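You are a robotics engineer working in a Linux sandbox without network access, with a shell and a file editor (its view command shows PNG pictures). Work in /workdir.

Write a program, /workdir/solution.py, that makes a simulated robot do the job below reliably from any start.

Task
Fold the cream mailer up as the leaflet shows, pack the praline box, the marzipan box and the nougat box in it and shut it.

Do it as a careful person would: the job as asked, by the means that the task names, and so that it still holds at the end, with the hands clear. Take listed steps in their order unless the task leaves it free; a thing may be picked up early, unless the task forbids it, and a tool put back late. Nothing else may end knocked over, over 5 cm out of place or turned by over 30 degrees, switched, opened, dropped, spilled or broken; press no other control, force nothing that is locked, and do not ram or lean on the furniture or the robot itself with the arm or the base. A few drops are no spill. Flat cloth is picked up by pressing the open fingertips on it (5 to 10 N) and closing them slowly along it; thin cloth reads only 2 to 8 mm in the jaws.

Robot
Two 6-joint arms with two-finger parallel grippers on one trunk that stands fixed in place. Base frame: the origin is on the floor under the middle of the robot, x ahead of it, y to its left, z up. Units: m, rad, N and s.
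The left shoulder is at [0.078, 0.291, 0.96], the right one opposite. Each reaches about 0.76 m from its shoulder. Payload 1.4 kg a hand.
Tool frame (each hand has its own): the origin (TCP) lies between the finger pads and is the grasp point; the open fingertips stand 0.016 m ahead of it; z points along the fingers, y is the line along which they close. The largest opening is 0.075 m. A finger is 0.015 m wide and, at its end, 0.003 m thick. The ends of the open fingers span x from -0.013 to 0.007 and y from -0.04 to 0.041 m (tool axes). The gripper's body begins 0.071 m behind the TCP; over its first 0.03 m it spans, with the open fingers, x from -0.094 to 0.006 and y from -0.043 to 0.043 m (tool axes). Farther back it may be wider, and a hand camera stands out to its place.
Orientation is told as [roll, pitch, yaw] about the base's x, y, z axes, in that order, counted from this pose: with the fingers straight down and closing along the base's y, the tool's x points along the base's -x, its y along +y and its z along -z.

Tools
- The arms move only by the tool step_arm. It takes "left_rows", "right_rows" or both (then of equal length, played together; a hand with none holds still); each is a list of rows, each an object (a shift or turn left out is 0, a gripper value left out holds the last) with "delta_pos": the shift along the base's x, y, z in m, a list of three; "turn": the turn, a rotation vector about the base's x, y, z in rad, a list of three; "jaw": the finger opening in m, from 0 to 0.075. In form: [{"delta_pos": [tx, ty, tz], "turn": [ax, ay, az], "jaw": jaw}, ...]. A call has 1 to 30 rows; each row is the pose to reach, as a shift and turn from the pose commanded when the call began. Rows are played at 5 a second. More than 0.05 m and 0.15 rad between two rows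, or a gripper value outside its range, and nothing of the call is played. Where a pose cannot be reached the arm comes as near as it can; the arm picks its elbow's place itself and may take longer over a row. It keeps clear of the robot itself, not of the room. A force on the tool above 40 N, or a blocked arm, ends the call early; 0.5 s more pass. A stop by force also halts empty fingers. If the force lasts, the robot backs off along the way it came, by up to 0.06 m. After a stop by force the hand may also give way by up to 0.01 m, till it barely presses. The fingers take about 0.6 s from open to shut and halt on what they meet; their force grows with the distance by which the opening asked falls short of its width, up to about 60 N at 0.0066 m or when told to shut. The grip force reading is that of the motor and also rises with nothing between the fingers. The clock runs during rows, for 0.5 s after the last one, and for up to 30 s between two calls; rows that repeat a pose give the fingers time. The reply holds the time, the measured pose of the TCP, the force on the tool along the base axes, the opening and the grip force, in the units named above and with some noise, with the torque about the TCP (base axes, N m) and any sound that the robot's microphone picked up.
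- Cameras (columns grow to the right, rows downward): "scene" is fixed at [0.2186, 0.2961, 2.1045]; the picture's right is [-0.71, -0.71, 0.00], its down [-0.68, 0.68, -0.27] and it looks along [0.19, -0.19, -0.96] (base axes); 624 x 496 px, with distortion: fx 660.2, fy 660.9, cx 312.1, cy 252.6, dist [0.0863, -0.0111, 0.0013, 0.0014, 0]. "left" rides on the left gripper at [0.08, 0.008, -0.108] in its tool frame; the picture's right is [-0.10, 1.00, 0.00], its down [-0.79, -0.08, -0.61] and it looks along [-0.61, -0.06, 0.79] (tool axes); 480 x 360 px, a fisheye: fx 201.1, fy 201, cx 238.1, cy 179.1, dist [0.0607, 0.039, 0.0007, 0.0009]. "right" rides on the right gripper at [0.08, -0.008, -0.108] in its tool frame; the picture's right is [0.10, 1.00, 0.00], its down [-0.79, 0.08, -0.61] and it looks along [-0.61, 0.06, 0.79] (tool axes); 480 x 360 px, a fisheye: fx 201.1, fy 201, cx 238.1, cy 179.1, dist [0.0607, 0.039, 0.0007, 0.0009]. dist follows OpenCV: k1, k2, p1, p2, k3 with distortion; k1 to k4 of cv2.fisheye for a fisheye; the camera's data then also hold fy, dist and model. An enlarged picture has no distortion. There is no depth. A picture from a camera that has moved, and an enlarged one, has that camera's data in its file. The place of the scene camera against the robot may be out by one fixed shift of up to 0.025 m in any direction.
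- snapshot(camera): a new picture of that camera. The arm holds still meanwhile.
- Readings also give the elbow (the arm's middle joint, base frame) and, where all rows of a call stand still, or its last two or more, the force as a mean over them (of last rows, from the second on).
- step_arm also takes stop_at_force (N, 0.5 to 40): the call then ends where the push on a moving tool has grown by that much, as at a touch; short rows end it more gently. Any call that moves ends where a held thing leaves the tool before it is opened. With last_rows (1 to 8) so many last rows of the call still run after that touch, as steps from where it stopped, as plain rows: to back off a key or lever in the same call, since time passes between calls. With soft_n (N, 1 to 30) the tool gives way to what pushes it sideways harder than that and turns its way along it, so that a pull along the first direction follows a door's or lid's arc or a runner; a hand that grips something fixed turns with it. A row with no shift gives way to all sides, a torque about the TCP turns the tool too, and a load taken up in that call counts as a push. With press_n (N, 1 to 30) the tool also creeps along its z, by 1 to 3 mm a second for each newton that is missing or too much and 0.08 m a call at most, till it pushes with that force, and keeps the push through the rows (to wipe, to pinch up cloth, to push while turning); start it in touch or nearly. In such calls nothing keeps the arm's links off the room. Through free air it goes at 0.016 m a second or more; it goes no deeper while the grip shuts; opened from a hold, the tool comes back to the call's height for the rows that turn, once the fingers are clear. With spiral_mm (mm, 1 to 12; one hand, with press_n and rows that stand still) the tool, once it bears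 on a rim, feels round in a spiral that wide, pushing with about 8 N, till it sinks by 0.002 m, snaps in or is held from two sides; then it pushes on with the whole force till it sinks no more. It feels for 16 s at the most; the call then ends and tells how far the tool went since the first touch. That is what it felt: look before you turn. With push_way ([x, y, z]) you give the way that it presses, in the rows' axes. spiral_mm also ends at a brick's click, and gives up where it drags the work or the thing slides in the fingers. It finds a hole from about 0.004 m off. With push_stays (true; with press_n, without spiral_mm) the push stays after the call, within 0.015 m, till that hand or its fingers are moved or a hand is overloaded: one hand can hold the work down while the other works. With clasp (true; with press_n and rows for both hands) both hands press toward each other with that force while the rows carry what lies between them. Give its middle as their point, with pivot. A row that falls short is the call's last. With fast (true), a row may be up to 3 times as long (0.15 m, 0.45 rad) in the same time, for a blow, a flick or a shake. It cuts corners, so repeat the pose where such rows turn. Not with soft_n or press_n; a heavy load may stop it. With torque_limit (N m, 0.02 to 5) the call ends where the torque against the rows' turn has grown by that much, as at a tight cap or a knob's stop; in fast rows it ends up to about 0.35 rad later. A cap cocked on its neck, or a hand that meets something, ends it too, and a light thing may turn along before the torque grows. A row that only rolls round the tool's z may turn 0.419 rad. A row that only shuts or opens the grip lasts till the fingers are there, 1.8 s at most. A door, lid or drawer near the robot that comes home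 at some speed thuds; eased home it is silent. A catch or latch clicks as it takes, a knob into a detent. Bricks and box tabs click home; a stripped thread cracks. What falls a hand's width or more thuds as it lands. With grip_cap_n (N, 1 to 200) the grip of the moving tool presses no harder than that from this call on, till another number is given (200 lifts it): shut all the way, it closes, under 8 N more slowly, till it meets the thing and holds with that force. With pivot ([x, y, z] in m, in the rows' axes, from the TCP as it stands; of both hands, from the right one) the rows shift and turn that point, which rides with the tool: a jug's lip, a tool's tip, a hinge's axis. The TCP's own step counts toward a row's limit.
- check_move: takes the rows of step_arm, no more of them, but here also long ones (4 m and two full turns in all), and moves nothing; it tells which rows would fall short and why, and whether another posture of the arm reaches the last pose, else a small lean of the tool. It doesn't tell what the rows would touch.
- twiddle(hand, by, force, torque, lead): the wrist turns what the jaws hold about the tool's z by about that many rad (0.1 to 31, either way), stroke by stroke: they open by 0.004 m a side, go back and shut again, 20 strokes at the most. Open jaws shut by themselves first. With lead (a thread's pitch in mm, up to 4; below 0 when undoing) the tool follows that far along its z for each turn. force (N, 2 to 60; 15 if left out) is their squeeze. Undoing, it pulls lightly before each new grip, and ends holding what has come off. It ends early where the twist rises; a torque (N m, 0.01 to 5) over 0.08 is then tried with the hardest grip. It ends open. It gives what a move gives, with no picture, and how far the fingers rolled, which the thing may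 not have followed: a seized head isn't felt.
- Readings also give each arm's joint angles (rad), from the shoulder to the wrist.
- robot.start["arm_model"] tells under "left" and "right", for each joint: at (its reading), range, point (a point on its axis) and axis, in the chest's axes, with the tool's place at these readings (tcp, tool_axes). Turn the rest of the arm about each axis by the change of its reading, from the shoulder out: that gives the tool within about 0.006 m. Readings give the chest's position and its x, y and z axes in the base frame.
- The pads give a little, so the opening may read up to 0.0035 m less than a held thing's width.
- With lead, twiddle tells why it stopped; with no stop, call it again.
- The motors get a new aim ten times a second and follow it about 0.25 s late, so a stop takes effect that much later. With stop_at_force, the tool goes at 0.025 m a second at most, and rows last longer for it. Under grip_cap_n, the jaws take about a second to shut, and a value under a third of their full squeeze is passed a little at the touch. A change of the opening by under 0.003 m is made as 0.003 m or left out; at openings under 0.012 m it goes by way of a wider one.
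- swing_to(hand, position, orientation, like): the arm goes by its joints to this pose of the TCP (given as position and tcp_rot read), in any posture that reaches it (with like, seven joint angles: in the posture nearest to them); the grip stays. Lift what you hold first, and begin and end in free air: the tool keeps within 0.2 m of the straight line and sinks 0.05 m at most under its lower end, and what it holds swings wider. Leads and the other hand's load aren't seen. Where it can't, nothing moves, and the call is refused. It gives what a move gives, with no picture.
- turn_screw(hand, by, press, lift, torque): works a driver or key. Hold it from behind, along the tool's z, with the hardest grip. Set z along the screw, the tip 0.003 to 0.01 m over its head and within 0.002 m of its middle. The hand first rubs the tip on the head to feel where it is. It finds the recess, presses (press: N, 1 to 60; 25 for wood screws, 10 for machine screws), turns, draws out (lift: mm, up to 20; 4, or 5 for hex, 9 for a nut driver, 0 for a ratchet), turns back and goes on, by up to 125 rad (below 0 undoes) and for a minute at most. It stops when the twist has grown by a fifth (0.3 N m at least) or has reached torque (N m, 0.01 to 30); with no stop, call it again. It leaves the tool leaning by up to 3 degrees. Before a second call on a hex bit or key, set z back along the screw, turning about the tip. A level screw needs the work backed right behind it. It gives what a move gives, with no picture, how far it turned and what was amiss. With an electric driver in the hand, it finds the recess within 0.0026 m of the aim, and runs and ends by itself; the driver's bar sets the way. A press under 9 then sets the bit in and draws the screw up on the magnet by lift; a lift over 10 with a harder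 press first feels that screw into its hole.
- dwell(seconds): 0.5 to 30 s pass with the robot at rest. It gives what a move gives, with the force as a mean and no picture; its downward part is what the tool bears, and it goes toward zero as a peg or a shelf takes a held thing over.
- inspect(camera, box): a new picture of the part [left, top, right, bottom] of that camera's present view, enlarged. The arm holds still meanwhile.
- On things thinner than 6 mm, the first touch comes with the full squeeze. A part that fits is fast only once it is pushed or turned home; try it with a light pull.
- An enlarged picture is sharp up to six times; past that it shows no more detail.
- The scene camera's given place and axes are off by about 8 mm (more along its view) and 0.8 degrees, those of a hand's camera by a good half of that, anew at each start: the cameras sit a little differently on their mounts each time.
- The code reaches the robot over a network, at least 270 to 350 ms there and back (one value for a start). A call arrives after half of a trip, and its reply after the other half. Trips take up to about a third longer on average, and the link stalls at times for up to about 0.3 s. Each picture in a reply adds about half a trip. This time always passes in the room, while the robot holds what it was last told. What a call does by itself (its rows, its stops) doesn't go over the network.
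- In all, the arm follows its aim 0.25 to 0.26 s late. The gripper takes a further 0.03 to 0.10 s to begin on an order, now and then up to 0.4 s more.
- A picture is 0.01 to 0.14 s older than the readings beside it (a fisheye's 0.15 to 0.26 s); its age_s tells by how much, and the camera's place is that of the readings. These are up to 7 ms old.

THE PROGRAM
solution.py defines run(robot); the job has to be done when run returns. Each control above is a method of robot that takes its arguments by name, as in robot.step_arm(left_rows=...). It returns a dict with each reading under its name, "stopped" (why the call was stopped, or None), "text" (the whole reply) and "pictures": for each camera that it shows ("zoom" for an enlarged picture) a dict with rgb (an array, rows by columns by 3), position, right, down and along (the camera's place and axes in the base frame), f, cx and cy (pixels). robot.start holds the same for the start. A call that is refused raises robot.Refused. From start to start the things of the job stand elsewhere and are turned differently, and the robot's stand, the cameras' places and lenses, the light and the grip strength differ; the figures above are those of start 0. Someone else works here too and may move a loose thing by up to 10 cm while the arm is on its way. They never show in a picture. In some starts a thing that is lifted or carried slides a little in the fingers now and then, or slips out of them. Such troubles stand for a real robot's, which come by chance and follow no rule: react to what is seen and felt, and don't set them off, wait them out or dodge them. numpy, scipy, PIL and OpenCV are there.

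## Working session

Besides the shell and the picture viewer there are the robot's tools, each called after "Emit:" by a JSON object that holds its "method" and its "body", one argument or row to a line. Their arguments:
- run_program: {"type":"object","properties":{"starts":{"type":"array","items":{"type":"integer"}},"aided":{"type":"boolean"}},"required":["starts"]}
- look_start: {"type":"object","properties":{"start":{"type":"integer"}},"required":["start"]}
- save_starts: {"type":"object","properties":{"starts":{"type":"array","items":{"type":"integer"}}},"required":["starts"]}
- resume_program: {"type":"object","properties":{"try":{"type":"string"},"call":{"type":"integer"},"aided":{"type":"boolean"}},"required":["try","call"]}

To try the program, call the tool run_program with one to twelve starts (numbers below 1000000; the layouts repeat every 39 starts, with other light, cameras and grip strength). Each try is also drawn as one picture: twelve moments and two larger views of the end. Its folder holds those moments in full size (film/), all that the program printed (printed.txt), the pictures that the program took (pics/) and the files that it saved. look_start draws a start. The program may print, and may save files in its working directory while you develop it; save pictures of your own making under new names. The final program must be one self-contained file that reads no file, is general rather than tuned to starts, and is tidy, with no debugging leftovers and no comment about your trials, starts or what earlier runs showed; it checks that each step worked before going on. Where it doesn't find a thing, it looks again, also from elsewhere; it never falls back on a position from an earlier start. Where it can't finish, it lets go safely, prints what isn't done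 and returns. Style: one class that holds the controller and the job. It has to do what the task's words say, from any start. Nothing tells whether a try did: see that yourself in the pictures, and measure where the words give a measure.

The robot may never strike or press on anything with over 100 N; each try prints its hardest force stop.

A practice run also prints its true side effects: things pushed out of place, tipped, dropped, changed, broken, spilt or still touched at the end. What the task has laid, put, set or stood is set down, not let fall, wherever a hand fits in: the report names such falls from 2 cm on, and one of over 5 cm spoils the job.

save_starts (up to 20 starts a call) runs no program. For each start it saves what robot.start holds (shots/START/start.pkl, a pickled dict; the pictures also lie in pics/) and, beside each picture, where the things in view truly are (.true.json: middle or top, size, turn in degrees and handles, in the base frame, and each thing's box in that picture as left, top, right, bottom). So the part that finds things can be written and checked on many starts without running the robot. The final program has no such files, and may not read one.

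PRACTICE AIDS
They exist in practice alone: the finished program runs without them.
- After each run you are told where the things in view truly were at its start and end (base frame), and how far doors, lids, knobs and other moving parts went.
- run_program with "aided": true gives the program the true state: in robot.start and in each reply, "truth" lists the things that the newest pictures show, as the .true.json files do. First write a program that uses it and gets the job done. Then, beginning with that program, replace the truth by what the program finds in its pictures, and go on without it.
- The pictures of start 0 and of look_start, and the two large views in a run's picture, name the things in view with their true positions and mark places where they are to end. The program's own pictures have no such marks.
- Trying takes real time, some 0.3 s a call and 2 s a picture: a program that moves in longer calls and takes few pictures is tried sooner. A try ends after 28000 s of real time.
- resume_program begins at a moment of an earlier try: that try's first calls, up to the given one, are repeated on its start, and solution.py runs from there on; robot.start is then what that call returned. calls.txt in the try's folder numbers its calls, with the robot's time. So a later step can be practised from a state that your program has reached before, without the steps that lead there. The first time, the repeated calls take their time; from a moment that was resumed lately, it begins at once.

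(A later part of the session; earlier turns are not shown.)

```bash
cd /workdir; sed -n '1892,2348p' dev/job.py; cat dev/exp.py | head -120; cat dev/sol_full.py
```

```text
    def roll_aims(self, side, along, lean_v, under):
        """Aims that get under a flat side's end, roll it up over the ears with one finger and clamp it with both.

        A side that has sprung open is taken between the fingers from the first."""
        s, names = SIGN[side], [side + part for part in SIDE]
        ears = {side + " front ear": 90, side + " back ear": 90}
        touch = dict.fromkeys(names + list(ears), 70) | {"floor": 9, "table": 9}

        def axes(lean):
            return turn(np.radians([0, s * lean, 0])) @ self.attitude(0, 0, lean_v)

        tipped = self.scene(ears, tip=(OTHER[side] + " outer", TIPPED))
        come = [self.aim((s * u, along, under + up), axes(55), 0, scene=tipped, touch=touch, pace=10) for u, up in ((250, 22), (232, 2), (199, 0))]
        work, stations, first = [], np.array(SIDE_ROLL), np.array([self.fold(name) for name in names])
        curled, (outer, _, inner) = first[1:].sum() > 80, map(NAMES.index, names)
        for part in np.linspace(0, 8, 33):
            angles = np.maximum([np.interp(part, range(9), column) for column in stations.T[:3]], np.minimum(first, stations[-1, :3]))
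            behind, folds = (90 - angles[0]) * curled, dict(zip(names, angles))
            far, lean = (np.interp(angles.sum() + behind, stations[:, :3].sum(1), column) for column in stations.T[3:])
            rots, shifts = scene = self.scene(folds | ears)
            tip, lean = rots[inner] @ (s * (0.1581 + far / 1000), along / 1000, -0.003) + shifts[inner], lean * (1 + 0.7 * curled)
            jaw = (1000 * (tip - shifts[outer]) @ rots[outer][:, 2] + (3 if curled else 9.7)) / cosd(lean)
            jaw = jaw if part >= 4 or curled else np.interp(part, (1, 4), (0, 60))
            push = np.interp(part, (2, 3), (0.8, 1.8)) * rots[outer if behind else inner][:, 2] @ self.basis()
            work.append(self.aim(self.local(tip), axes(lean + behind), jaw, push, at=(0, -s * np.sign(axes(0)[0, 1]) * jaw / 2, 16),
                                 scene=scene, touch=touch, folds=folds, pace=7))
        if first.sum() > 45:
            start = dict(work[0], load=np.zeros(6))
            away = np.zeros(3) if curled else -unit(work[0]["load"][:3])
            come = [dict(start, point=start["point"] + gap * away - back * start["axes"][:, 2], jaw=min(0.075, start["jaw"] + 0.018 * curled))
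                    for gap, back in ((0.018, 0.045), (0.018, 0), (0.004, 0))]
        shut = dict(zip(names, (90, 71, 109)))
        more = dict(scene=self.scene(shut | ears), touch=touch, folds=shut)
        clamp = [self.aim((s * 85, along, 13), axes(0), 0, rows=6, ease=True, **more),
                 self.aim((s * 85, along, 11), axes(0), 0, (0, 0, -6), rows=8, **more),
                 self.aim((s * 85, along, 6), axes(0), 0, (0, 0, -20), rows=8, **more),
                 self.aim((s * 82, along, 7), axes(0), 28, rows=7, ease=True, **more),
                 self.aim((s * 82, along - 25, 85), axes(0), 28, pace=14, **more)]
        return come, work, clamp

    def plan_roll(self, hand, other=None):
        best = (-np.inf, None, None)
        for along, lean_v, under in product((-5, -15, 5), (-15, -8, -22, -29), (20, 28, 36)):
            cost = abs(lean_v + 15) / 7 + abs(along + 10) / 8 + (under - 20) / 3
            if ROOMY - cost > best[0]:
                come, work, clamp = self.roll_aims(hand, along, lean_v, under)
                found = self.bodies(hand, come + work[::4] + clamp[-2:], other)
                if found and found[0] - cost > best[0]:
                    best = (found[0] - cost, (along, lean_v, under), found[1])
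        if best[1] is None:
            raise Setback(f"the {hand} hand cannot roll its side up")
        return best[1:]

    def roll_side(self, hand):
        """See that the back wall is upright, tip the mailer to get under the side, and roll that up over the ears."""
        other, self.clicks = OTHER[hand], 0
        if "back" not in self.latched and self.fold("back") < 86:
            self.swing_flap(hand, "back", PAST_UPRIGHT)
            self.set_folds({"back": 86, hand + " wing": max(6, self.fold(hand + " wing"))})
            self.look()
        way = self.insist(self.plan_roll, hand, self.obstacle(other))[0]
        come, work, clamp = self.roll_aims(hand, *way)
        print('roll',way)
        self.steer(other, [self.holding(other, come[0]["scene"], 8 * (sum(self.fold(hand + part) for part in SIDE) > 45), rows=5)], tries=1)
        self.go_to(hand, come[0])
        self.steer(hand, come[:2])
        self.move({hand: come[2:]}, trimmed=True)
        self.peak(hand, "", {})
        self.move({other: [self.holding(other, self.scene({}), 8, rows=5)], hand: [dict(work[0], rows=5)]})
        self.check_pinch(other)
        self.move({hand: work[1:]})
        self.peak(hand, "", work[-1]["folds"])
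        self.move({hand: clamp[:2]})
        self.peak(hand, "", {})
        self.move({hand: clamp[2:3] * 2}, cap=DRAG_GRIP)
        self.peak(hand, "", {})
        self.move({hand: clamp[3:]}, cap=DRAG_GRIP)

    def find_top(self, hand, u, v, scenes, bodies, inset=0.0):
        """The aim for both fingertips on the top of this hand's side wall, clear of the other arm's way."""
        s, other, best = SIGN[hand], cKDTree(np.concatenate(bodies + [self.obstacle(OTHER[hand]).data])), (-np.inf, None)
        for heading, lean_u, lean_v in product((90, -90, 60, -60, 0), (0, 10, 20, 30), (0, -10, -20)):
            spot = (s * (u - inset * abs(sind(heading)) * min(lean_u / 15, 1)), v, 67)
            aim = self.aim(spot, self.attitude(heading, s * lean_u, lean_v), 24 * (abs(heading) == 90 and lean_v == 0),
                           scene=scenes[0], touch={hand + part: 16 for part in SIDE + EARS + (" wing",)} | {"lid": 8})
            found = self.bodies(hand, [dict(aim, scene=scene) for scene in scenes] + [dict(aim, point=aim["point"] + 0.04 * UP)], other)
            if found and found[0] + 4 * abs(sind(heading)) - np.hypot(lean_u, lean_v) / 4 > best[0]:
                best = (found[0] + 4 * abs(sind(heading)) - np.hypot(lean_u, lean_v) / 4, aim)
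        if best[1] is None:
            raise Setback(f"the {hand} hand cannot press on its side wall")
        return best[1]

    def press_top(self, hand, aim, force):
        self.go_to(hand, dict(aim, point=aim["point"] + 0.04 * UP))
        self.steer(hand, [dict(aim, point=aim["point"] + 0.009 * UP)])
        aim = dict(aim, load=np.r_[-force * UP, 0, 0, 0])
        self.move({hand: [dict(aim, rows=10), dict(aim, rows=3)]}, trimmed=True)
        self.peak(hand, "", {})

    def plan_side(self, hand, start):
        """The other hand's pinch on the front wall, as that stands at the start, with which this one can fold its side."""
        other = OTHER[hand]
        self.set_folds({"front": 88})
        scenes = [self.scene({}), self.scene({}, tip=(other + " outer", TIPPED))]
        grasp = self.plan_grip(other, "front", start, scenes, self.plan_roll(hand)[1])
        self.last[other] = dict(q=self.joints_at(other, self.on_panel("front", grasp, scenes[0])), jaw=0.003)
        for ear in self.loose_ears(hand):
            self.plan_swing(hand, ear, EAR_PEAK)
            self.set_folds({ear: 88})
        if "back" not in self.latched:
            self.set_folds({"back": min(self.fold("back"), 77)})
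            self.plan_swing(hand, "back", PAST_UPRIGHT)
        return grasp

    def loose_ears(self, side):
        return [side + ear for ear in EARS if self.fold(side + ear) < 72 and self.fold(side + " outer") < 25]

    def joints_at(self, hand, aim):
        return self.reach(hand, aim["point"] - aim["axes"] @ aim["at"], aim["axes"], self.chain[hand]["rest"])

    def take_front(self, side):
        """Hold the front wall upright with the other hand, at a place where this side can be folded."""
        def plan():
            start = self.scene({})
            return self.suppose([*self.places_near(0.395, 0.11, -90), self.state[PLACE].copy()], lambda: self.plan_side(side, start))

        hand, (place, grasp) = OTHER[side], self.arrange(plan, lambda: self.places_near(0.41, 0.14, -90))
        print('side', place * [1000, 1000, 57.3], grasp[0] * 1000, grasp[1][:, 2])
        self.pinch(hand, "front", grasp)
        if self.apart(place, self.state[PLACE]) > 0.008:
            self.lead(hand, self.course({"front": 88}), 1)
            self.tow(hand, place)
        self.lead(hand, self.course({"front": 88}), 8)

    def rolled(self, side):
        return self.fold(side + " outer") > 78 and sum(self.fold(side + part) for part in SIDE) > 250

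    def press_side(self, hand):
        """Press on the rolled side wall, here and there, till both its tabs have clicked home."""
        names, tries = [hand + part for part in SIDE], self.tries[f"pressing the {hand} side home"]
        if self.clicks < 2 and tries < MOST_TRIES:
            self.press_top(hand, self.insist(self.find_top, hand, *TOP_SPOTS[tries - 1], [self.scene({})], [], 4.5), 19)
            self.let_go(hand)
            self.set_folds(dict.fromkeys(names, 90))
            return
        self.latch(dict.fromkeys(names + [hand + ear for ear in EARS], 90) | {"front": 89.5, "back": 90.5})
        self.release(OTHER[hand])

    def latch(self, folds):
        """Note creases that cannot move any more."""
        self.set_folds(folds)
        self.rests.update(folds)
        self.latched.update(folds)
        for k in FOLD.start + np.array([NAMES.index(name) for name in folds]):
            self.cov[k] = self.cov[:, k] = 0
            self.cov[k, k] = 1e-5

    # ---- the lid ----

    def loose_flaps(self, hand):
        """Those of the lid's flaps that are this hand's to fold and that would not yet go into the box."""
        return [name for name in ["tuck"] * (hand == "left") + [hand + " wing"] if self.fold(name) < FLAPS[name][0]]

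    def plan_flaps(self, hand):
        """The panel by which the other hand keeps the lid, its pinch and the lid's angle, and how this hand swings its flaps."""
        other, start, flaps = OTHER[hand], self.scene({}), self.loose_flaps(hand)
        panels = ["lid"] * (self.fold(other + " wing") < 25) + [name for name in ("tuck", other + " wing") if self.fold(name) > 45 and name not in flaps]

        def plan(held, lid):
            self.set_folds({"lid": lid})
            scenes = [(name, self.scene({name: angle})) for name in flaps for angle in (0, 90, FLAPS[name][1])]
            away = [self.touching(*self.push_spot(hand, name), self.attitude(0, SIGN[hand] * 50, -20), scene) for name, scene in scenes]
            grasp = self.plan_grip(other, held, start, [scene for _, scene in scenes], [aim["point"] + (HAND - TIP) @ aim["axes"].T for aim in away])
            self.last[other] = dict(q=self.joints_at(other, self.on_panel(held, grasp, self.scene({}))), jaw=0.003)
            for name in flaps:
                self.plan_swing(hand, name, FLAPS[name][1])
                self.set_folds(self.at_rest([{name: FLAPS[name][1]}]))
            return held, grasp, lid

        for held, lid in product(panels, (-18, -8, 4) if "tuck" in flaps else (min(self.fold("lid"), 0), -20)):
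            try:
                return self.suppose([self.state[PLACE].copy()], lambda: plan(held, lid))[1]
            except Setback:
                continue
        raise Setback(f"the {hand} hand cannot fold the lid's flaps")

    def fold_flaps(self, hand):
        other, (held, grasp, lid) = OTHER[hand], self.arrange(lambda: self.plan_flaps(hand), self.box_places)
        print('flaps', held, lid, grasp[0] * 1000, grasp[1][:, 2])
        self.pinch(other, held, grasp)
        self.lead(other, self.course({"lid": lid}), 4)
        for name in self.loose_flaps(hand):
            self.swing_flap(hand, name, FLAPS[name][1])
        self.park(hand)
        self.relax(other)
        self.release(other)

    def box_places(self):
        return self.places_near(0.38, 0.09, -90)

    def corner_aims(self, u, heading, lean_u):
        """Aims that draw the lid forward with one fingertip on its tuck, take its corner between both, lower it into the box and leave it.

        Only the tuck's spring keeps the lid shut, so the tuck is folded no farther than it takes to get it in."""
        first, rest, (k, j) = self.fold("lid"), self.fold("tuck"), map(NAMES.index, ("tuck", "lid"))

        def at(lid, tuck, gap=0.0, back=0.0, share=0.0, **more):
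            folds, lean = {"lid": lid, "tuck": tuck}, np.clip(lid + tuck / 2 - 90, 0, 31)
            (rots, shifts), axes, slope = self.scene(folds), self.attitude(heading, lean_u, -lean), 180 - lid - tuck + lean
            jaw = 3 + gap + HOOK * max(cosd(slope) < 0, sind(slope) + cosd(slope) * np.tan(np.radians(max(0, lid - lean))))
            tip = self.local(rots[k] @ (u / 1000, 0.2212 + HOOK / 1000, -HALF_CARD) + shifts[k]) - back * axes[:, 2]
            force = share * rots[j] @ (0, -np.interp(tuck, (90, 115), (3, 1.5)), min(1, (lid - first) / 12)) @ self.basis()
            return self.aim(tip, axes, jaw, force, at=(0, -np.sign(axes[1, 1]) * jaw / 2, 16), ease=True,
                            scene=(rots, shifts), touch={"lid": 50, "tuck": 50}, folds=folds, pace=7, **more)

        bent = max(rest + 6, 88)
        stops = np.array([(first, rest), (min(first + 12, max(first, 26)), bent), (max(first, 30), max(bent, 96)), (46, TUCKED), (CAUGHT, TUCKED)])
        parts = np.cumsum(np.r_[0, np.linalg.norm(np.diff(stops, axis=0) / (6, 9), axis=1)])
        path = [[np.interp(part, parts, column) for column in stops.T] for part in np.linspace(0, parts[-1], 2 + int(parts[-1]))]
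        gap = lambda lid, tuck: np.interp(lid + tuck, (105, 140), (10, 0))
        come = [at(first, rest, gap(first, rest) + 2, back) for back in (55, 8)]
        work = [at(lid, tuck, gap(lid, tuck), share=min(1, count / 2)) for count, (lid, tuck) in enumerate(path)]
        return come, work, [at(CAUGHT, 104, 8, back, rows=4) for back in (6, 60)]

    def lid_aims(self, spot, axes):
        """Aims that come down on the lid while the other hand has its corner, and press it shut."""
        def at(lid, gap=0.0, force=0.0, **more):
            aim = self.touching("lid", spot, axes, self.scene(folds := {"lid": lid, "tuck": 180 - lid}), gap, force, folds=folds, pace=6, **more)
            return dict(aim, touch=dict.fromkeys(["lid", "left wing", "right wing"], 24))

        land = [at(CAUGHT, 14, back=0.04), at(CAUGHT, 14), at(CAUGHT + 4, 0, 1)]
        return land, [at(lid, 0, 3, rows=3) for lid in (74, 80, 85, 90)], [at(90, 0, 10, rows=8)]

    def plan_shut(self):
        """The hand that takes the lid's corner and how, and where and how the other one presses on the lid."""
        found, best = [], (-np.inf, None)
        for hand, u, heading, lean_u in product(HANDS, (12, 27, 42), (90, -90), (0, 10, 20)):
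            way = (SIGN[hand] * u, heading, SIGN[hand] * lean_u)
            come, work, leave = self.corner_aims(*way)
            if clear := self.bodies(hand, come + work[:-1:3] + work[-1:] + leave):
< truncated lines 241-342 >
...   inside', len(card), len(tints) * 4, {key[:3]: 4 * int(np.sum(nearest == i)) for i, key in enumerate(TINTS)})
            if 4 * np.sum(nearest == list(TINTS).index(name)) > 600:
                self.packed.add(name)
                self.blocks.pop(name, None)
                return True
        return False

    def tints_at(self, view, points):
        """Green and blue against red, on a log scale, at those of the points that the picture shows."""
        pixels = project(view, points)
        shown = (self.pixel_values(view["free"], pixels) > 0) & (self.crossings(*self.frames(), view["place"], points).min(0) > 0.99)
        shade = np.log(sample(view["smooth"], pixels[None])[0] + 12)[shown]
        return shade[:, 1:] - shade[:, :1]

    def carry(self, name, way, lean):
        over, near, on = self.pick_aims(name, way)
        self.steer("right", [near, on], 1, within=1.5)
        self.carried, (centre, yaw, half) = name, self.blocks[name]
        self.move({"right": [dict(on, jaw=0.0, rows=9)]}, trimmed=True)
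        self.peak("right", "", {})
        try:
            del self.blocks[name]
            self.move({"right": [dict(near, jaw=0.0), dict(over, jaw=0.0)]}, 12)
            self.check_grip(name)
            self.go_to("right", dict(self.place_aims(name, way, lean)[0][0], jaw=0.0))
            self.check_grip(name)
            self.glance("right")
            way_in, way_out = self.place_aims(name, way, lean)
            self.steer("right", [dict(aim, jaw=0.0) for aim in way_in[:3]], 1, within=1.5)
            self.move({"right": [dict(way_in[3], jaw=0.0)]}, 8, True)
            self.peak("right", "", {})
            self.check_grip(name)
            self.carried, centre, yaw = None, np.r_[way_in[3]["point"][:2], TABLE + 2 * HALF_CARD + half[2]], self.state[PLACE][2]
            self.move({"right": [dict(way_out[0], rows=4)] + way_out[1:]}, 10, True)
        finally:
            if self.carried and self.gripping("right"):
                self.go_to("right", dict(over, jaw=0.0))
                self.steer("right", [dict(near, jaw=0.0), dict(on, jaw=0.0)], 1, tries=0)
                self.move({"right": [dict(on, rows=5), near, over]}, 10, True)
            elif self.carried:
                centre = np.r_[centre[:2], TABLE + half[2]]
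            self.carried, self.blocks[name] = None, (centre, yaw, half)

    def check_grip(self, name):
        if abs(self.reading["right_width"] - 2 * TREATS[name][0]) > 0.012:
            raise Setback(f"the {name} is not in the hand")

    # ---- the job ----

    def height_of(self, name):
        """How high a flap's outer edge is above the table, in mm."""
        (rots, shifts), k, (out, reach, middle) = self.frames(), NAMES.index(name), outer_edge(name)
        return self.local(rots[k] @ (middle + reach * out) / 1000 + shifts[k])[2]

    def next_step(self):
        """What is to be done next, by how the mailer was seen to be: its name, its method and what that is given."""
        sides = [side for side in HANDS[::-1] if side + " outer" not in self.latched]
        self.stood = max(self.stood, self.fold("back"))
        if len(sides) == 2 and self.stood < 76:
            if self.height_of("right wing") < 34:
                return "raising the wing", self.raise_wing
            return "raising the back wall", self.raise_back
        if len(sides) == 2 and self.fold("front") < 44:
            return ("creasing the front wall", self.crease_front) if self.fold("front") < 18 else ("raising the front wall", self.push_front)
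        for side in sides:
            if OTHER[side] not in self.held:
                return f"holding the front wall for the {side} side", self.take_front, side
            for ear in self.loose_ears(side):
                return f"turning the {ear} in", self.swing_flap, side, ear, EAR_PEAK
            if self.rolled(side):
                return f"pressing the {side} side home", self.press_side, side
            return f"rolling the {side} side up", self.roll_side, side
        for name in TREATS:
            if name not in self.packed:
                return f"packing the {name}", self.pack, name
        if self.fold("lid") > 83 and self.tries["shutting the lid"]:
            return None
        for hand in HANDS:
            if self.loose_flaps(hand):
                return f"folding the {self.loose_flaps(hand)[0]}", self.fold_flaps, hand
        return "shutting the lid", self.shut

    def let_go_of_all(self):
        """Draw both hands back along their fingers and up; one that pinches the card opens and goes first."""
        for hand in sorted(HANDS, key=lambda hand: hand not in self.held):
            place, axes = self.true_pose(hand, self.last[hand]["q"])
            tip, jaw = place + axes @ TIP, OPEN if hand in self.held else max(self.last[hand]["jaw"], self.reading[hand + "_width"] + 0.01 * self.gripping(hand))
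            self.set_folds(self.sprung())
            self.held.pop(hand, None)
            back, aside = -0.045 * axes[:, 2], np.array([0, -0.05 * SIGN[hand], 0])
            for step in [0 * back, back, back + 0.06 * UP, back + 0.09 * UP + aside] * bool(tip[2] < TABLE + 0.17):
                try:
                    self.move({hand: [dict(point=tip + step, axes=axes, jaw=min(jaw, 0.075), rows=4)]}, 12)
                except Setback:
                    continue

    def work(self):
        """Take step after step, each checked by a look at what has come of it. Gives what is left undone, if anything."""
        while True:
            doing = "looking at the mailer"
            try:
                self.look()
                if not (step := self.next_step()):
                    return None
                doing, method, *given = step
                self.tries[doing] += 1
                if self.tries[doing] > MOST_TRIES:
                    return doing
                self.note(doing)
                method(*given)
            except Setback as setback:
                print(f"Setback in {doing}: {setback}.")
                self.let_go_of_all()
                self.tries["setbacks"] += 1
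                if self.tries["setbacks"] > 4 * MOST_TRIES:
                    return doing
import sys, pickle, time, glob
sys.path.insert(0,'/workdir/dev')
from job import *
import job
np.set_printoptions(precision=1,suppress=True,linewidth=170)
def short(n): return ''.join(w[0] for w in n.replace('cream mailer','').split()).upper() if n!='cream mailer' else 'M'
def jobname(n): return n.replace('cream mailer ','').replace('wall top','top').replace(' wall','').replace('lid wing','wing').replace(' flap','')
g=lambda v:','.join(f'{x:.0f}' for x in v)
class Proxy:
    def __init__(s,robot,J): s._r=robot; s._J=J; s.start=robot.start; s.Refused=robot.Refused
    def __getattr__(s,name):
        def call(**kw):
            J=s._J; J.calls+=1; r=getattr(s._r,name)(**kw); J.take(r)
            with open('log.pkl','ab') as f: pickle.dump(dict(call=J.calls,name=name,reply={k:v for k,v in r.items() if k!='pictures'},state=J.state.copy(),cov=J.cov.astype(np.float32) if name=='snapshot' else None,lens=J.lens,sent=dict(J.sent),last=dict(J.last),T=dict(J.T),reading={k:v for k,v in J.reading.items() if k not in('pictures','text','truth','arm_model')},tag=J.tag,all={k:v for k,v in J.__dict__.items() if k not in('robot','reading')}|dict(reading={k:v for k,v in J.reading.items() if k!='pictures'})),f)
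            return r
        return call
class X(MailerJob):
    dry=False
    def draw(s,*a): pass
    def __init__(s,robot,resume=None):
        s.calls=0; s.T={}; s.tag=''
        if isinstance(resume,tuple):
            d=glob.glob(f'/workdir/runs/{resume[0]}*')[0]; e=[e for e in readlog(d+'/log.pkl') if e['call']==resume[1]][0]
            s.fill(robot); s.__dict__.update(e['all']); s.robot=Proxy(robot,s)
            if e['name'] not in('snapshot','inspect'): s.reading=e['reply']
            if isinstance(s.blocks,list): s.blocks={'platform':PLATFORM,'leaflet':s.blocks[-1]}; true_blocks(s,s.T)
        elif resume:
            s.fill(robot); s.__dict__.update(pickle.load(open(resume,'rb'))); s.robot=Proxy(robot,s)
        else:
            super().__init__(Proxy(robot,s)); s.take(robot.start)
    def fill(s,robot):
        MailerJob.__init__(s,type('R',(),dict(start=pickle.load(open('/workdir/shots/12/start.pkl','rb')))))
    def true_place(s):
        m=s.T['cream mailer']; return np.r_[m['centre'][:2],np.radians(m['yaw'])]
    quiet=False
    def note(s,doing):
        s.tag=doing; print(f"== #{s.calls} {s.reading['clock']:.0f}s {doing}")
        if doing.startswith(s.until): raise SystemExit
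    until=()
    def locate(s,views,*more):
        t=time.process_time(); fit=super().locate(views,*more); s.cpu=time.process_time()-t
        if s.T and not s.dry:
            m=s.T['cream mailer']; d=s.state[PLACE]-s.true_place(); d[2]=wrapped(d[2])
            o=[f"{short(n)}{t_['now']:.0f}{s.fold(jobname(n))-t_['now']:+.0f}"+('' if n in s.fresh else '?') for n,t_ in s.T.items() if 'now' in t_ and jobname(n) not in s.latched and max(abs(t_['now']),abs(s.fold(jobname(n))))>4]
            print(f"#{s.calls} {''.join(v['hand'][0] for v in views)} fit{fit*100:.0f} {g(s.true_place()*[1000,1000,57.3])} e{g(d*[1000,1000,57.3])}"+(f" tilt{m['tilt']}" if m['tilt'] else ''),*o)
        elif not s.dry: print(f"#{s.calls} fit{fit*100:.0f} {g(s.state[PLACE]*[1000,1000,57.3])}",*[f'{short(n)}{s.fold(n):.0f}' for n in NAMES if n not in s.latched and abs(s.fold(n))>4])
        return fit
    def why(s,h,aim,other=None): return why(s,h,aim,other)
    def peak(s,h,name,folds): s.show([h],f'peak {g(folds.values())}')
    def take(s,r):
        s.fresh={t['name'] for t in r.get('truth',[])}
        s.T.update({t['name']:t for t in r.get('truth',[])})
    def mark(s,name):
        s.tag=name; d={k:v for k,v in s.__dict__.items() if k!='robot'}; d['reading']={k:v for k,v in s.reading.items() if k!='pictures'}
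        pickle.dump(d,open(f'{name}.pkl','wb')); print(f'[{name} call {s.calls}]')
    def truth(s):
        m=s.T.get('cream mailer')
        return ((f"{m['centre'][0]*1000:.0f},{m['centre'][1]*1000:.0f},{m['yaw']:.0f}"+(f" tilt{m['tilt']}" if m['tilt'] else '')) if m else '')+' '+' '.join(f"{short(n)}={t['now']:.0f}{'' if n in s.fresh else '?'}" for n,t in s.T.items() if 'now' in t and abs(t['now'])>1.4)
    def show(s,hands=HANDS,tag=''):
        L=s.reading; o=f"{tag} {L['clock']:.0f}s"
        for h in hands:
            p,R=s.pose(h); at=s.last[h]['at']; pd,Rd=s.true_pose(h,s.last[h]['q'])
            o+=f" {h[0]}={g(s.local(p+R@at))} e={g((p+R@at-pd-Rd@at)@s.basis()*1000)} r={np.degrees(np.linalg.norm(turn_of(R@Rd.T))):.0f} F={','.join(f'{x:.1f}' for x in s.force(h)@s.basis())} w={L[h+'_width']*1000:.0f}"
        ex=[l for l in L['text'].split('\n') if l and not l.startswith(('left_','right_','left joints','right joints','clock','chest'))]
        print(f'#{s.calls}',o,L['stopped'] or '',ex or '','|',s.truth())
    def go(s,left=None,right=None,tag='',quiet=False,free=False,**kw):
        ways={h:(w if isinstance(w,list) else [w]) for h,w in(('left',left),('right',right)) if w is not None}
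        ok=s.travel(ways,**kw) if free else s.move(ways,**kw)
        if not quiet or not ok: s.show(ways,tag)
        return ok
    def st(s,h,aims,tag='',**kw):
        ok=s.steer(h,aims,**kw); s.show([h],tag+f' trim{g(s.trim[h]*1000)}'); return ok
    def use_truth(s):
        for n,t in s.T.items():
            if 'now' in t and n in s.fresh and jobname(n) in NAMES: s.state[FOLD.start+NAMES.index(jobname(n))]=np.radians(t['now']); s.rests[jobname(n)]=s.rests[jobname(n)] if any(CARRIES[NAMES.index(jobname(n)),NAMES.index(v[0])] for v in s.held.values()) else t['now']
    def zoom(s,p,half):
        if not hasattr(s,'cam'): s.cam={k:v for k,v in s.snap('scene').items() if k not in('rgb','smooth')}
        c=s.cam; P=s.world(np.array(p,float)); u=project(c,P); r=half/1000/np.linalg.norm(P-c['place'])*c['f']
        s.robot.inspect(camera='scene',box=[int(max(0,u[0]-r)),int(max(0,u[1]-r*.8)),int(min(623,u[0]+r)),int(min(495,u[1]+r*.8))])
def base(p,yaw=0,pitch=0,roll=0,**kw):
    return dict(point=np.array(p,float),axes=Rotation.from_euler('zyx',[yaw,pitch,roll],degrees=True).as_matrix()@DOWNWARD,**kw)
def readlog(f):
    out=[]
    with open(f,'rb') as h:
        while True:
            try: out.append(pickle.load(h))
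            except EOFError: return out

def desc(J,name,p):
    if not p: return 'NONE'
    h,gr,hold,path=p; o=h[0]
    for f in (path[0],path[-1]):
        a=J.on_panel(name,gr,J.scene(f)); z=-a['axes'][:,2]@J.basis(); o+=f" [{g(f.values())}] up={g(z*100)}"
    return o+f" hold {g(J.local(hold['point'])[:2])} lean {np.degrees(np.arccos(-hold['axes'][2,2])):.0f}"

def why(J,h,aim,other=None):
    """which limit binds for this aim"""
    place=aim['point']-aim['axes']@aim['at']; q,ok=J.joints_for(h,place,aim['axes'],J.chain[h]['rest']); P=J.body(h,q,aim['jaw']); rots,shifts=aim['scene']; touch=aim.get('touch',{})
    reach=np.r_[(TIP[2]-HAND[:,2])*1000,np.full(len(P)-len(HAND),1e3)]; loc=(P-shifts[:,None])@rots
    gaps=np.hypot(look_up(GAPS,loc,np.arange(len(NAMES))[:,None])/2,loc[...,2]*1000)-5; D={}
    part=lambda i:'arm' if i>=len(HAND) else g(HAND[i]*1000)
    for k,n in enumerate(NAMES):
        x=np.where(reach<touch.get(n,0),99,gaps[k]); D[n+'@'+part(x.argmin())]=x.min()
    x=np.where(reach>=touch.get('table',0),(P[:,2]-TABLE)*1000-4,99); D['table@'+part(x.argmin())]=x.min()
    for i,(c,yaw,half) in J.blocks.items():
        x=np.where(reach<touch.get(i,0),99,(np.abs((P-c)@turn(UP*yaw))-half).max(1)*1000-8); D[f'{i}@'+part(x.argmin())]=x.min()
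    lim=J.chain[h]['limits']; x=70*(np.minimum(q-lim[:,0],lim[:,1]-q)-(0.1,0.1,0.2,0.08,0.15,0.08)); D[f'joint{x.argmin()}']=x.min() if ok else -99
    if other is not None: D['other']=other.query(P)[0].min()*1000-22
    return ' '.join(f'{k}={v:.0f}' for k,v in sorted(D.items(),key=lambda x:x[1])[:3])

def true_blocks(J,T):
    for n in TREATS:
        t=T[n]; J.blocks[n]=(np.array(t['centre']),np.radians(t['yaw']),np.array(TREATS[n]))
    t=T['marzipan box']; J.blocks['board']=(np.r_[t['centre'][:2],.725],np.radians(t['yaw']),np.array([.12,.07,.005]))
import os, sys
os.environ['OMP_NUM_THREADS']='1'
sys.path.insert(0,'/workdir/dev')
import cv2; cv2.setNumThreads(1)
from exp import *
def run(robot):
    out=sys.stdout; sys.stdout=open('out.txt','w',buffering=1); job.MOST_TRIES=4
    spec=open('/workdir/dev/resume.txt').read().split('\n')
    try:
        if 'arm_model' not in robot.start or robot.start.get('clock',1)>0.5:
            name,call=spec[0].split(); J=X(robot,(name,int(call))); J.tries=Counter(); exec('\n'.join(spec[1:]))
        else:
            J=X(robot); J.survey()
        print('LEFT',J.work(),J.reading['clock'])
    except SystemExit: pass
    except Exception:
        import traceback; traceback.print_exc(file=sys.stdout)
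    sys.stdout=out
```

```bash
cd /workdir; sed -n '2125,2240p' dev/job.py
```

```text
    def plan_shut(self):
        """The hand that takes the lid's corner and how, and where and how the other one presses on the lid."""
        found, best = [], (-np.inf, None)
        for hand, u, heading, lean_u in product(HANDS, (12, 27, 42), (90, -90), (0, 10, 20)):
            way = (SIGN[hand] * u, heading, SIGN[hand] * lean_u)
            come, work, leave = self.corner_aims(*way)
            if clear := self.bodies(hand, come + work[:-1:3] + work[-1:] + leave):
                cramp = max(0, self.joints_at(hand, work[-1])[2] - 2.1)
                found.append((clear[0] / 2 - u / 10 - lean_u / 4 - 15 * cramp, hand, way, cKDTree(np.concatenate(clear[1][-3:]))))
        for worth, hand, way, other in sorted(found, key=lambda way: -way[0])[:6]:
            s = -SIGN[hand]
            for lean_u, lean_v, u, heading in product((10, 20, 30, 40), (0, -12, 12), (50, 62), range(-120, 121, 30)):
                cost, press = (u - 50) / 8 + np.hypot(lean_u, lean_v) / 5 - worth, ((s * u, 178), self.attitude(heading, s * lean_u, lean_v))
                if ROOMY - cost > best[0] and (clear := self.bodies(OTHER[hand], sum(self.lid_aims(*press), [])[::2], other)):
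                    best = max(best, (clear[0] - cost, (hand, way, press)), key=lambda way: way[0])
        if best[1] is None:
            raise Setback("the hands find no way to shut the lid")
        return best[1]

    def shut(self):
        """Lower the lid by its corner with the tuck folded in, and press it down with the other hand."""
        hand, way, press = self.arrange(self.plan_shut, self.box_places)
        print('shut', hand, way, press[0], g(-100 * press[1][:, 2]), g(100 * press[1][:, 0]))
        other = OTHER[hand]
        self.go_to(hand, self.corner_aims(*way)[0][0])
        self.glance(hand)
        come, work, leave = self.corner_aims(*way)
        self.steer(hand, come)
        draw = [aim for aim in work if aim["folds"]["tuck"] < 108]
        for stretch in filter(None, (draw[:6], draw[6:], work[len(draw):])):
            self.steer(hand, stretch, 2, trimmed=True, within=4, tries=1, cap=GENTLE)
            self.peak(hand, "", stretch[-1]["folds"])
            self.glance(other)
        land, push, home = self.lid_aims(*press)
        self.go_to(other, land[0])
        self.steer(other, land[:2])
        self.steer(other, land[2:], trimmed=True, within=3, tries=1)
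        self.peak(other, "", {})
        self.move({hand: leave, other: push}, trimmed=True)
        self.peak(hand, "", {})
        self.move({other: home}, trimmed=True)
        self.peak(other, "", {})
        self.reading = self.robot.dwell(seconds=SETTLE)
        self.let_go(other)

    # ---- packing ----

    def pick_aims(self, name, way):
        """Aims that bring the open fingers down on both long sides of a treat box."""
        (centre, yaw, half), (twist, pitch, roll, shift) = self.blocks[name], way
        frame = turn(UP * (yaw + np.radians(twist)))
        axes = frame @ self.attitude(0, roll, -pitch)
        point = centre + frame @ (0, shift / 1000, 0.009 - half[2])
        jaw, scene = 2 * half[0] * abs(cosd(twist)) + 0.03 * abs(sind(twist)) + 0.019, self.scene({})
        return [dict(point=point + 0.7 * back * (UP - 0.5 * axes[:, 2]), axes=axes, at=TIP, jaw=min(jaw, 0.075), scene=scene,
                     touch={name: 50, "board": 14}) for back in (0.085, 0.03, 0)]

    def place_aims(self, name, way, lean):
        """Aims that set a carried treat box down on the mailer's floor, and that take the fingers out again."""
        width, axes, scene = 2000 * TREATS[name][0], self.attitude(0, lean, -way[1]), self.scene({})
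        spot, touch = np.array([SLOT[name], 4.0 + way[3], 11.5 + width / 2 * abs(sind(lean))]), {"floor": 14}
        way_in = [self.aim(spot + (height * sind(lean) / 2, -0.08 * height, height), axes, width, scene=scene, touch=touch) for height in (95, 55, 20, 0)]
        return way_in, [dict(aim, jaw=width / 1000 + 0.005) for aim in way_in[::-1]]

    def plan_pick(self, name):
        """The right hand's grip for a treat box, as square to it as the arm's reach allows."""
        ways = sorted(product((0, 180), (0, 12, -12, 24, -24, 36, -36), (27, 20, 34, 41), (0, 8, -8, 16, -16, 24, -24), (0, 12)),
                      key=lambda way: abs(way[1]) / 8 + abs(way[2] - 27) / 7 + abs(way[3]) / 5 + way[4] / 6)
        for flip, twist, pitch, roll, shift in ways:
            way = (flip + twist, pitch, roll, shift)
            if (pitch < 40 or shift) and self.bodies("right", self.pick_aims(name, way)[::-1]):
                return way
        raise Setback(f"the hand cannot take the {name}")

    def plan_place(self, name, way):
        leans = {lean: self.bodies("right", self.place_aims(name, way, lean)[1]) for lean in range(-18, 19, 3)}
        leans = {lean: min(found[0], 5) - abs(lean) / 4 for lean, found in leans.items() if found}
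        if not leans:
            raise Setback(f"the hand cannot set the {name} down in the mailer")
        return max(leans, key=leans.get)

    def pack(self, name):
        """Take a treat box by its long sides, set it down in the mailer and see that it lies there."""
        self.arrange(lambda: self.plan_place(name, self.plan_pick(name)), self.box_places)
        self.park("left")
        if self.tries[f"packing the {name}"] > 1 and self.look_inside(name):
            return
        self.find_treat(name)
        way, before = self.insist(self.plan_pick, name), self.blocks[name]
        lean = self.insist(self.plan_place, name, way)
        print(name, way, lean)
        self.go_to("right", self.pick_aims(name, way)[0])
        if not self.spot_treat(self.snap("right"), name) or self.apart(*(np.r_[box[0][:2], 2 * box[1]] for box in (before, self.blocks[name]))) > 0.04:
            raise Setback(f"the {name} is not where it was")
        self.carry(name, way, lean)
        self.look_inside(name)

    def look_inside(self, name):
        """Look into the mailer for this treat's colour, and note it as packed if it is there."""
        spots = np.array(list(product(range(-76, 77, 2), range(-50, 51, 2), [18])))
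        for ahead in (0, 12):
            if not self.get_to("right", self.vantage("right", self.world(np.array([0, 45, 0])), 0.19, ahead, 0)):
                continue
            self.locate([view := self.snap("right")])
            (rots, shifts), k = self.frames(), NAMES.index("lid")
            card = self.tints_at(view, np.array(list(product(np.linspace(-0.06, 0.06, 9), np.linspace(0.13, 0.2, 8), [0]))) @ rots[k].T + shifts[k])
            tints = self.tints_at(view, np.array([self.world(spot) for spot in spots])) - (np.median(card, 0) if len(card) else 0)
            nearest = np.linalg.norm((tints[:, None] - list(TINTS.values())) * (3, 1), axis=2).argmin(1)
            print('   inside', len(card), len(tints) * 4, {key[:3]: 4 * int(np.sum(nearest == i)) for i, key in enumerate(TINTS)})
            if 4 * np.sum(nearest == list(TINTS).index(name)) > 600:
                self.packed.add(name)
                self.blocks.pop(name, None)
                return True
        return False

    def tints_at(self, view, points):
```

```bash
cd /workdir; cat dev/s.sh dev/o.sh dev/log.py | head -40; grep -n "^==\|Setback" runs/064_start0/out.txt | cut -c1-150 | tail -50
```

```text
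#!/bin/bash
# s.sh RUN [from]: out.txt without the latched panels
/workdir/dev/o.sh "$1" "${2:-.}" 400 | sed 's/[RL][BF]E=[0-9?]* *//g; s/[RL][OI]W=[0-9?]* *//g; s/[RL]WT=[0-9?]* *//g; s/[FB]W=[0-9?]* *//g' | cut -c1-${3:-170}
#!/bin/bash
# o.sh RUN [from-pattern]: condensed out.txt
for d in /workdir/runs/$1*; do echo "--- $(basename $d)"; sed -n "/${2:-^==}/,\$p" $d/out.txt | sed "s/\['stops so far[^]]*\]//; s/(the readings are from after the stop)//; s/; the commanded pose is now the measured one//; s/  */ /g" | grep -v "peak [0-9]* [0-9]*s r=1[0-9][0-9],1[78]" | cut -c1-${3:-200}; done
import sys; sys.path.insert(0,'/workdir/dev')
from replay import *
# usage: log.py run first last [l|r|lr] [q]
d,L=load(sys.argv[1]); a,b=int(sys.argv[2]),int(sys.argv[3]); ims=[]; hands=[h for h in HANDS if h[0] in (sys.argv[4] if len(sys.argv)>4 else 'lr')]
for e in L:
    if not a<=e['call']<=b: continue
    J=job_at(d,e,X); J.fresh=set(e['T'])
    if e['name']=='step_arm':
        J.reading=dict(J.reading,**e['reply']); o=''
        for h in hands:
            p,R=J.pose(h); q=J.read_joints(h); qs=J.inverse(h,*e['sent'][h],q)[0]; at=e['last'][h]['at']; pd,Rd=J.true_pose(h,e['last'][h]['q'])
            Lv=J.leverage(h,dict(q=q,at=at)); F=np.linalg.lstsq(Lv[:,:3]/np.sqrt(STIFFNESS)[:,None],(qs-q)*np.sqrt(STIFFNESS),rcond=None)[0]@J.basis()
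            o+=f" {h[0]}={g(J.local(p+R@at))} e={g((p+R@at-pd-Rd@at)@J.basis()*1000)} F={g(F)} ft={g(-np.array(J.reading[h+'_ft_force'])@J.basis())} w={J.reading[h+'_width']*1000:.0f}"
            if 'q' in sys.argv: o+=f" q={g(q*100)} d={g((qs-q)*1000)}"
        print(e['call'],o,'STOP' if e['reply']['stopped'] else '',J.truth() if 'n' not in sys.argv else '')
    elif e['name']=='snapshot' and e['cam'] in HANDS:
        v=J.make_view(e['cam'],picture(e)); ims.append(overlay(J,v,2,title=str(e['call'])))
    elif e['name']=='inspect': ims.append(np.ascontiguousarray(picture(e)['rgb'])); cv2.putText(ims[-1],str(e['call']),(4,14),0,.5,(255,255,0),1,cv2.LINE_AA)
if ims: sheet(ims,min(3,len(ims)),560)
4:== #43 95s raising the wing
13:== #78 221s raising the back wall
22:== #106 359s raising the front wall
28:== #126 424s holding the front wall for the right side
35:== #151 526s turning the right front ear in
40:== #162 561s turning the right back ear in
43:Setback in turning the right back ear in: the right hand cannot reach [ 0.5 -0.   0.8] [ 0.3  1.5  0.2  1.3  0.6 -0.7].
45:== #174 599s holding the front wall for the right side
59:== #249 944s turning the right back ear in
65:== #264 991s rolling the right side up
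76:== #288 1067s pressing the right side home
78:== #293 1080s holding the front wall for the left side
82:== #304 1108s turning the left front ear in
87:== #315 1142s turning the left back ear in
92:== #329 1184s rolling the left side up
99:== #341 1230s pressing the left side home
101:== #346 1243s packing the praline box
109:== #374 1303s packing the marzipan box
117:== #400 1361s packing the nougat box
120:Setback in packing the nougat box: stopped in row 6 (right hand): the held thing left the tool; the commanded pose is now the measured one.
122:== #418 1403s packing the nougat box
134:== #448 1474s folding the tuck
146:Setback in folding the tuck: the left hand cannot reach [0.4 0.1 0.8] [ 0.1  0.6  2.8 -1.5  1.1  1.2].
148:== #508 1655s folding the tuck
158:Setback in folding the tuck: the mailer is not where it was.
160:== #550 1783s folding the tuck
170:== #581 1880s folding the right wing
177:== #607 1956s shutting the lid
```

```bash
cd /workdir; sed -n 134,200p runs/064_start0/out.txt | sed 's/[RL][BF]E=[0-9?]* *//g; s/[RL][OI]W=[0-9?]* *//g; s/[RL]WT=[0-9?]* *//g; s/[FB]W=[0-9?]* *//g' | cut -c1-220; python3 dev/log.py 064_start0 471 487 lr q n
```

```text
== #448 1474s folding the tuck
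#450 l fit61 409,122,-83 e-5,-2,0 L-29+1 RLW3+1?
#461 lr fit81 389,95,-89 e-5,-1,-0 L-29+1 RLW3+1
#463 l fit71 389,95,-89 e-6,-3,-0 L-29+1
#471 lr fit80 388,95,-90 e-4,-1,1 L-29+1
flaps lid -18 [ 68. 161.   0.] [-1.  -0.2  0. ]
#473 r fit67 388,95,-90 e-7,-3,-0 L-29+2 RLW3+1
swing tuck -26,-21,94 0,-21,98 -0,-21,98 -0,-21,98 -0,-21,98 -0,-21,98 -0,-21,98 -0,-41,91
#478 l fit72 391,95,-90 e-7,-2,0 L-20+1 RLW1+3
#486 peak 164 1592s l=27,81,146 e=2,20,16 r=5 F=-0.4,-8.4,1.0 w=0   | 364,98,-85 L=-21 TF=50
swing left wing -91,-16,39 -91,-16,39 -91,-16,39 -76,-35,54 -76,-35,54 -76,-35,54 -73,-53,43 -67,-70,26
#490 l fit43 363,98,-86 e-2,-3,0 L-23+5 TF20-2
Setback in folding the tuck: the left hand cannot reach [0.4 0.1 0.8] [ 0.1  0.6  2.8 -1.5  1.1  1.2].
#508 rl fit79 366,97,-87 e-6,-1,0 LLW84+1 L-32+3 TF20+1
== #508 1655s folding the tuck
#510 l fit69 366,97,-87 e-6,-3,0 LLW84+0 L-32+1 TF20+0?
#519 lr fit81 383,130,-91 e-5,-0,1 LLW84+1 L-31+2? TF20+1
flaps lid -18 [ 68. 161.   0.] [-1.  -0.1  0. ]
#521 r fit64 383,130,-91 e-9,-3,0 LLW84-3 L-31+2 TF20-0
swing tuck -26,-21,94 0,-21,98 -0,-21,98 -0,-21,98 -0,-21,98 -0,-21,98 -0,-21,98 -0,-41,91
#526 l fit85 387,131,-91 e-8,-2,-0 LLW84-1 L-20+1 TF20+1
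#534 peak 164 1735s l=28,81,145 e=3,20,15 r=5 F=-0.5,-6.5,2.9 w=0   | 358,131,-86 LLW=84 L=-21 TF=50
swing left wing -76,-35,54 -76,-35,54 -76,-35,54 -76,-35,54 -76,-35,54
#538 l fit53 358,131,-86 e-3,2,-1 LLW84+1 L-23+3 TF23+3
Setback in folding the tuck: the mailer is not where it was.
#550 rl fit80 358,131,-86 e-6,-0,-0 LLW84+1 L-26+2 TF23+0
== #550 1783s folding the tuck
flaps lid -18 [ 68. 161.   0.] [-1.  -0.2  0. ]
#552 r fit74 358,131,-86 e-7,-2,-1 LLW84-2 L-26+3 TF23-2
swing tuck -47,-0,88 -26,-0,97 0,-0,100 -0,0,100 -0,0,100 0,-21,98 0,-41,91
#557 l fit76 359,131,-86 e-6,-1,-0 LLW84-1 L-20+2 TF23-1
#565 peak 164 1830s l=25,59,131 e=-0,-0,1 r=0 F=-0.5,1.7,-2.8 w=0   | 360,132,-87 LLW=84 L=-21 TF=165
swing left wing -76,-35,54 -76,-35,54 -76,-35,54 -76,-35,54 -76,-35,54
#569 l fit73 360,132,-87 e-6,2,1 LLW84+1 L-21+4 TF88+0
#573 peak 165 1857s l=-35,57,119 e=-1,1,-1 r=1 F=0.5,1.8,-0.1 w=0   | 360,132,-87 LLW=168 L=-21 TF=87
#581 rl fit72 360,133,-87 e-7,-0,0 LLW94-0 L-26+4 TF87+0
== #581 1880s folding the right wing
flaps tuck -22.255720550103078 [-22.5 259.9   0. ] [ 0.1 -1.   0. ]
#584 l fit66 360,133,-87 e-7,-2,1 LLW94+1 L-26+1 TF87-2
swing right wing 91,16,39 91,16,39 91,-0,41 91,-0,41 91,-16,39 88,-32,34 84,-48,24 84,-48,24
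#590 r fit59 361,134,-87 e-7,-6,1 LLW94+1 L-23+2 TF84+2
#599 peak 165 1932s r=37,61,119 e=3,2,-1 r=0 F=-2.5,3.0,-1.7 w=0   | 359,134,-87 LLW=94 L=-25 RLW=172 TF=86
#607 lr fit74 360,133,-87 e-6,-0,0 LLW94+0 L-28+4 RLW96-2 TF85+1
== #607 1956s shutting the lid
shut left (-45, -90, 0)
#613 peak  1972s r=112,-16,37 e=24,-16,-30 r=7 F=2.0,-0.5,2.7 w=0   | 360,133,-87 LLW=94 L=-28 RLW=96 TF=85
#615 l fit64 360,133,-87 e-9,-1,0 LLW94+1 L-28+2 RLW96-2 TF85-1
#619 peak 46,84 1990s l=-44,3,119 e=1,0,-1 r=1 F=-0.2,0.0,1.0 w=75   | 314,128,-86 tilt12 LLW=94 L=-20 RLW=96 TF=85
#620 peak 46,122 1995s l=-47,2,121 e=-2,-1,2 r=1 F=-0.2,0.6,-1.1 w=49   | 306,127,-87 tilt14 LLW=94 L=-21 RLW=96 TF=100
#623 peak 66,122 2002s l=-43,-3,111 e=2,9,13 r=4 F=-0.1,1.0,-10.1 w=49   | 284,126,-87 LLW=94 L=5 RLW=96 TF=111
#624 peak  2008s l=-41,-2,82 e=4,19,14 r=4 F=0.9,-1.5,-21.6 w=72   | 283,125,-87 LLW=94 L=-15 RLW=96 TF=109
#629 rl fit28 254,170,-93 e97,-38,6 tilt17 LLW94+1? L-11+101? RLW96-1? TF82+3?
#633 rl fit24 254,170,-93 e97,-38,6 tilt17 LLW94+1? L-11+101? RLW96-1? TF82+3?
#637 rl fit32 254,170,-93 e38,35,2 tilt17 LLW94+1? L-11+103? RLW96-2? TF82+0?
LEFT None 2062.5
472  l=-156,-30,258 e=-1,1,1 F=-2,-0,2 ft=-1,0,1 w=75 q=-19,11,179,111,93,-8 d=-4,-10,-5,5,6,6 r=151,86,118 e=0,2,-1 F=0,0,-0 ft=1,4,-0 w=30 q=17,91,150,39,19,-73 d=-5,14,-9,-2,-16,0  
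474  l=-158,-29,258 e=-1,1,2 F=-1,-1,2 ft=0,1,0 w=75 q=-19,11,179,112,93,-8 d=-3,-10,-4,4,6,7 r=68,75,103 e=0,-0,-0 F=-2,1,-1 ft=-1,3,-1 w=30 q=35,91,171,-44,30,-9 d=5,14,-5,-23,10,13  
475  l=-158,-29,259 e=-1,1,2 F=-1,-0,2 ft=0,-1,0 w=75 q=-19,11,179,112,93,-8 d=-3,-10,-3,3,6,7 r=67,77,106 e=-1,1,3 F=-1,0,-2 ft=-1,3,-2 w=2 q=35,91,170,-47,30,-7 d=4,12,3,-14,16,0  
476  l=-158,-29,259 e=-1,1,2 F=-1,-0,2 ft=0,0,2 w=75 q=-19,11,179,112,93,-8 d=-3,-10,-3,4,7,8 r=67,72,109 e=-1,3,3 F=-1,1,-3 ft=1,-3,-2 w=2 q=36,85,181,-55,35,-18 d=1,4,19,11,58,-27  
477  l=13,119,241 e=0,-0,3 F=1,0,-1 ft=0,1,0 w=0 q=38,85,65,131,144,48 d=7,13,-7,5,13,9 r=67,72,109 e=-1,2,3 F=-1,1,-3 ft=0,-2,-2 w=2 q=36,84,181,-54,35,-19 d=1,5,19,8,57,-24  
479  l=25,130,196 e=0,1,0 F=1,0,-2 ft=-1,-5,-2 w=0 q=39,89,77,115,145,49 d=4,11,11,-8,5,13 r=69,68,108 e=-1,1,2 F=-0,-0,-5 ft=1,-2,-5 w=2 q=36,85,181,-54,35,-19 d=4,23,30,49,57,-13  
480  l=21,98,208 e=-4,11,0 F=1,-5,1 ft=1,-6,-2 w=0 q=51,85,75,130,173,58 d=22,-10,22,66,-39,17 r=71,70,108 e=1,4,2 F=-0,1,-5 ft=-0,0,-5 w=2 q=36,84,181,-55,35,-17 d=-2,20,20,46,90,-11  
481  l=30,77,196 e=5,21,5 F=0,-7,-1 ft=-0,-9,-4 w=0 q=55,67,110,107,174,63 d=25,6,32,119,-48,13 r=69,65,109 e=-1,-1,3 F=-0,1,-4 ft=-1,2,-3 w=2 q=37,84,182,-54,34,-21 d=-3,16,11,25,70,19  
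482  l=27,77,174 e=2,30,18 F=1,-4,-10 ft=2,-4,-10 w=0 q=55,63,127,92,177,64 d=23,55,59,99,-48,7 r=65,59,109 e=-5,-8,3 F=1,0,-3 ft=1,0,-2 w=2 q=38,84,182,-55,33,-21 d=-6,16,8,38,40,12  
483  l=29,94,147 e=4,33,17 F=0,-4,-5 ft=-1,-7,-7 w=0 q=58,53,158,51,188,65 d=19,26,48,89,-35,-1 r=64,57,109 e=-6,-9,3 F=1,-1,-4 ft=-0,1,-4 w=2 q=38,84,183,-56,32,-21 d=-1,22,15,61,27,13  
484  l=29,92,147 e=4,31,17 F=-0,-7,-2 ft=-1,-7,-5 w=0 q=59,53,159,51,188,64 d=24,16,35,124,-49,-5 r=64,57,109 e=-6,-10,3 F=1,-1,-4 ft=0,-1,-4 w=2 q=38,84,182,-55,32,-21 d=-1,22,17,56,31,15  
485  l=28,86,146 e=3,26,16 F=-0,-8,-0 ft=-1,-8,-3 w=0 q=59,53,159,54,188,64 d=27,10,26,135,-56,-6 r=64,52,109 e=-7,-15,3 F=1,-0,-4 ft=-1,-0,-4 w=2 q=38,84,182,-53,31,-21 d=-4,22,16,40,44,16  
486  l=27,81,146 e=2,20,16 F=0,-8,0 ft=1,-5,-2 w=0 q=59,52,159,56,187,64 d=28,9,18,132,-64,-8 r=63,47,108 e=-7,-19,2 F=1,1,-4 ft=-0,2,-3 w=2 q=39,84,183,-53,30,-21 d=-8,22,12,38,54,13  
487  l=24,43,235 e=-1,1,-2 F=0,-1,3 ft=-1,-1,-0 w=0 q=57,64,99,129,173,64 d=3,-13,-12,11,-9,9 r=64,48,107 e=-6,-18,1 F=1,3,-6 ft=3,1,-6 w=2 q=38,84,183,-53,31,-19 d=-16,27,9,35,98,-10  
```

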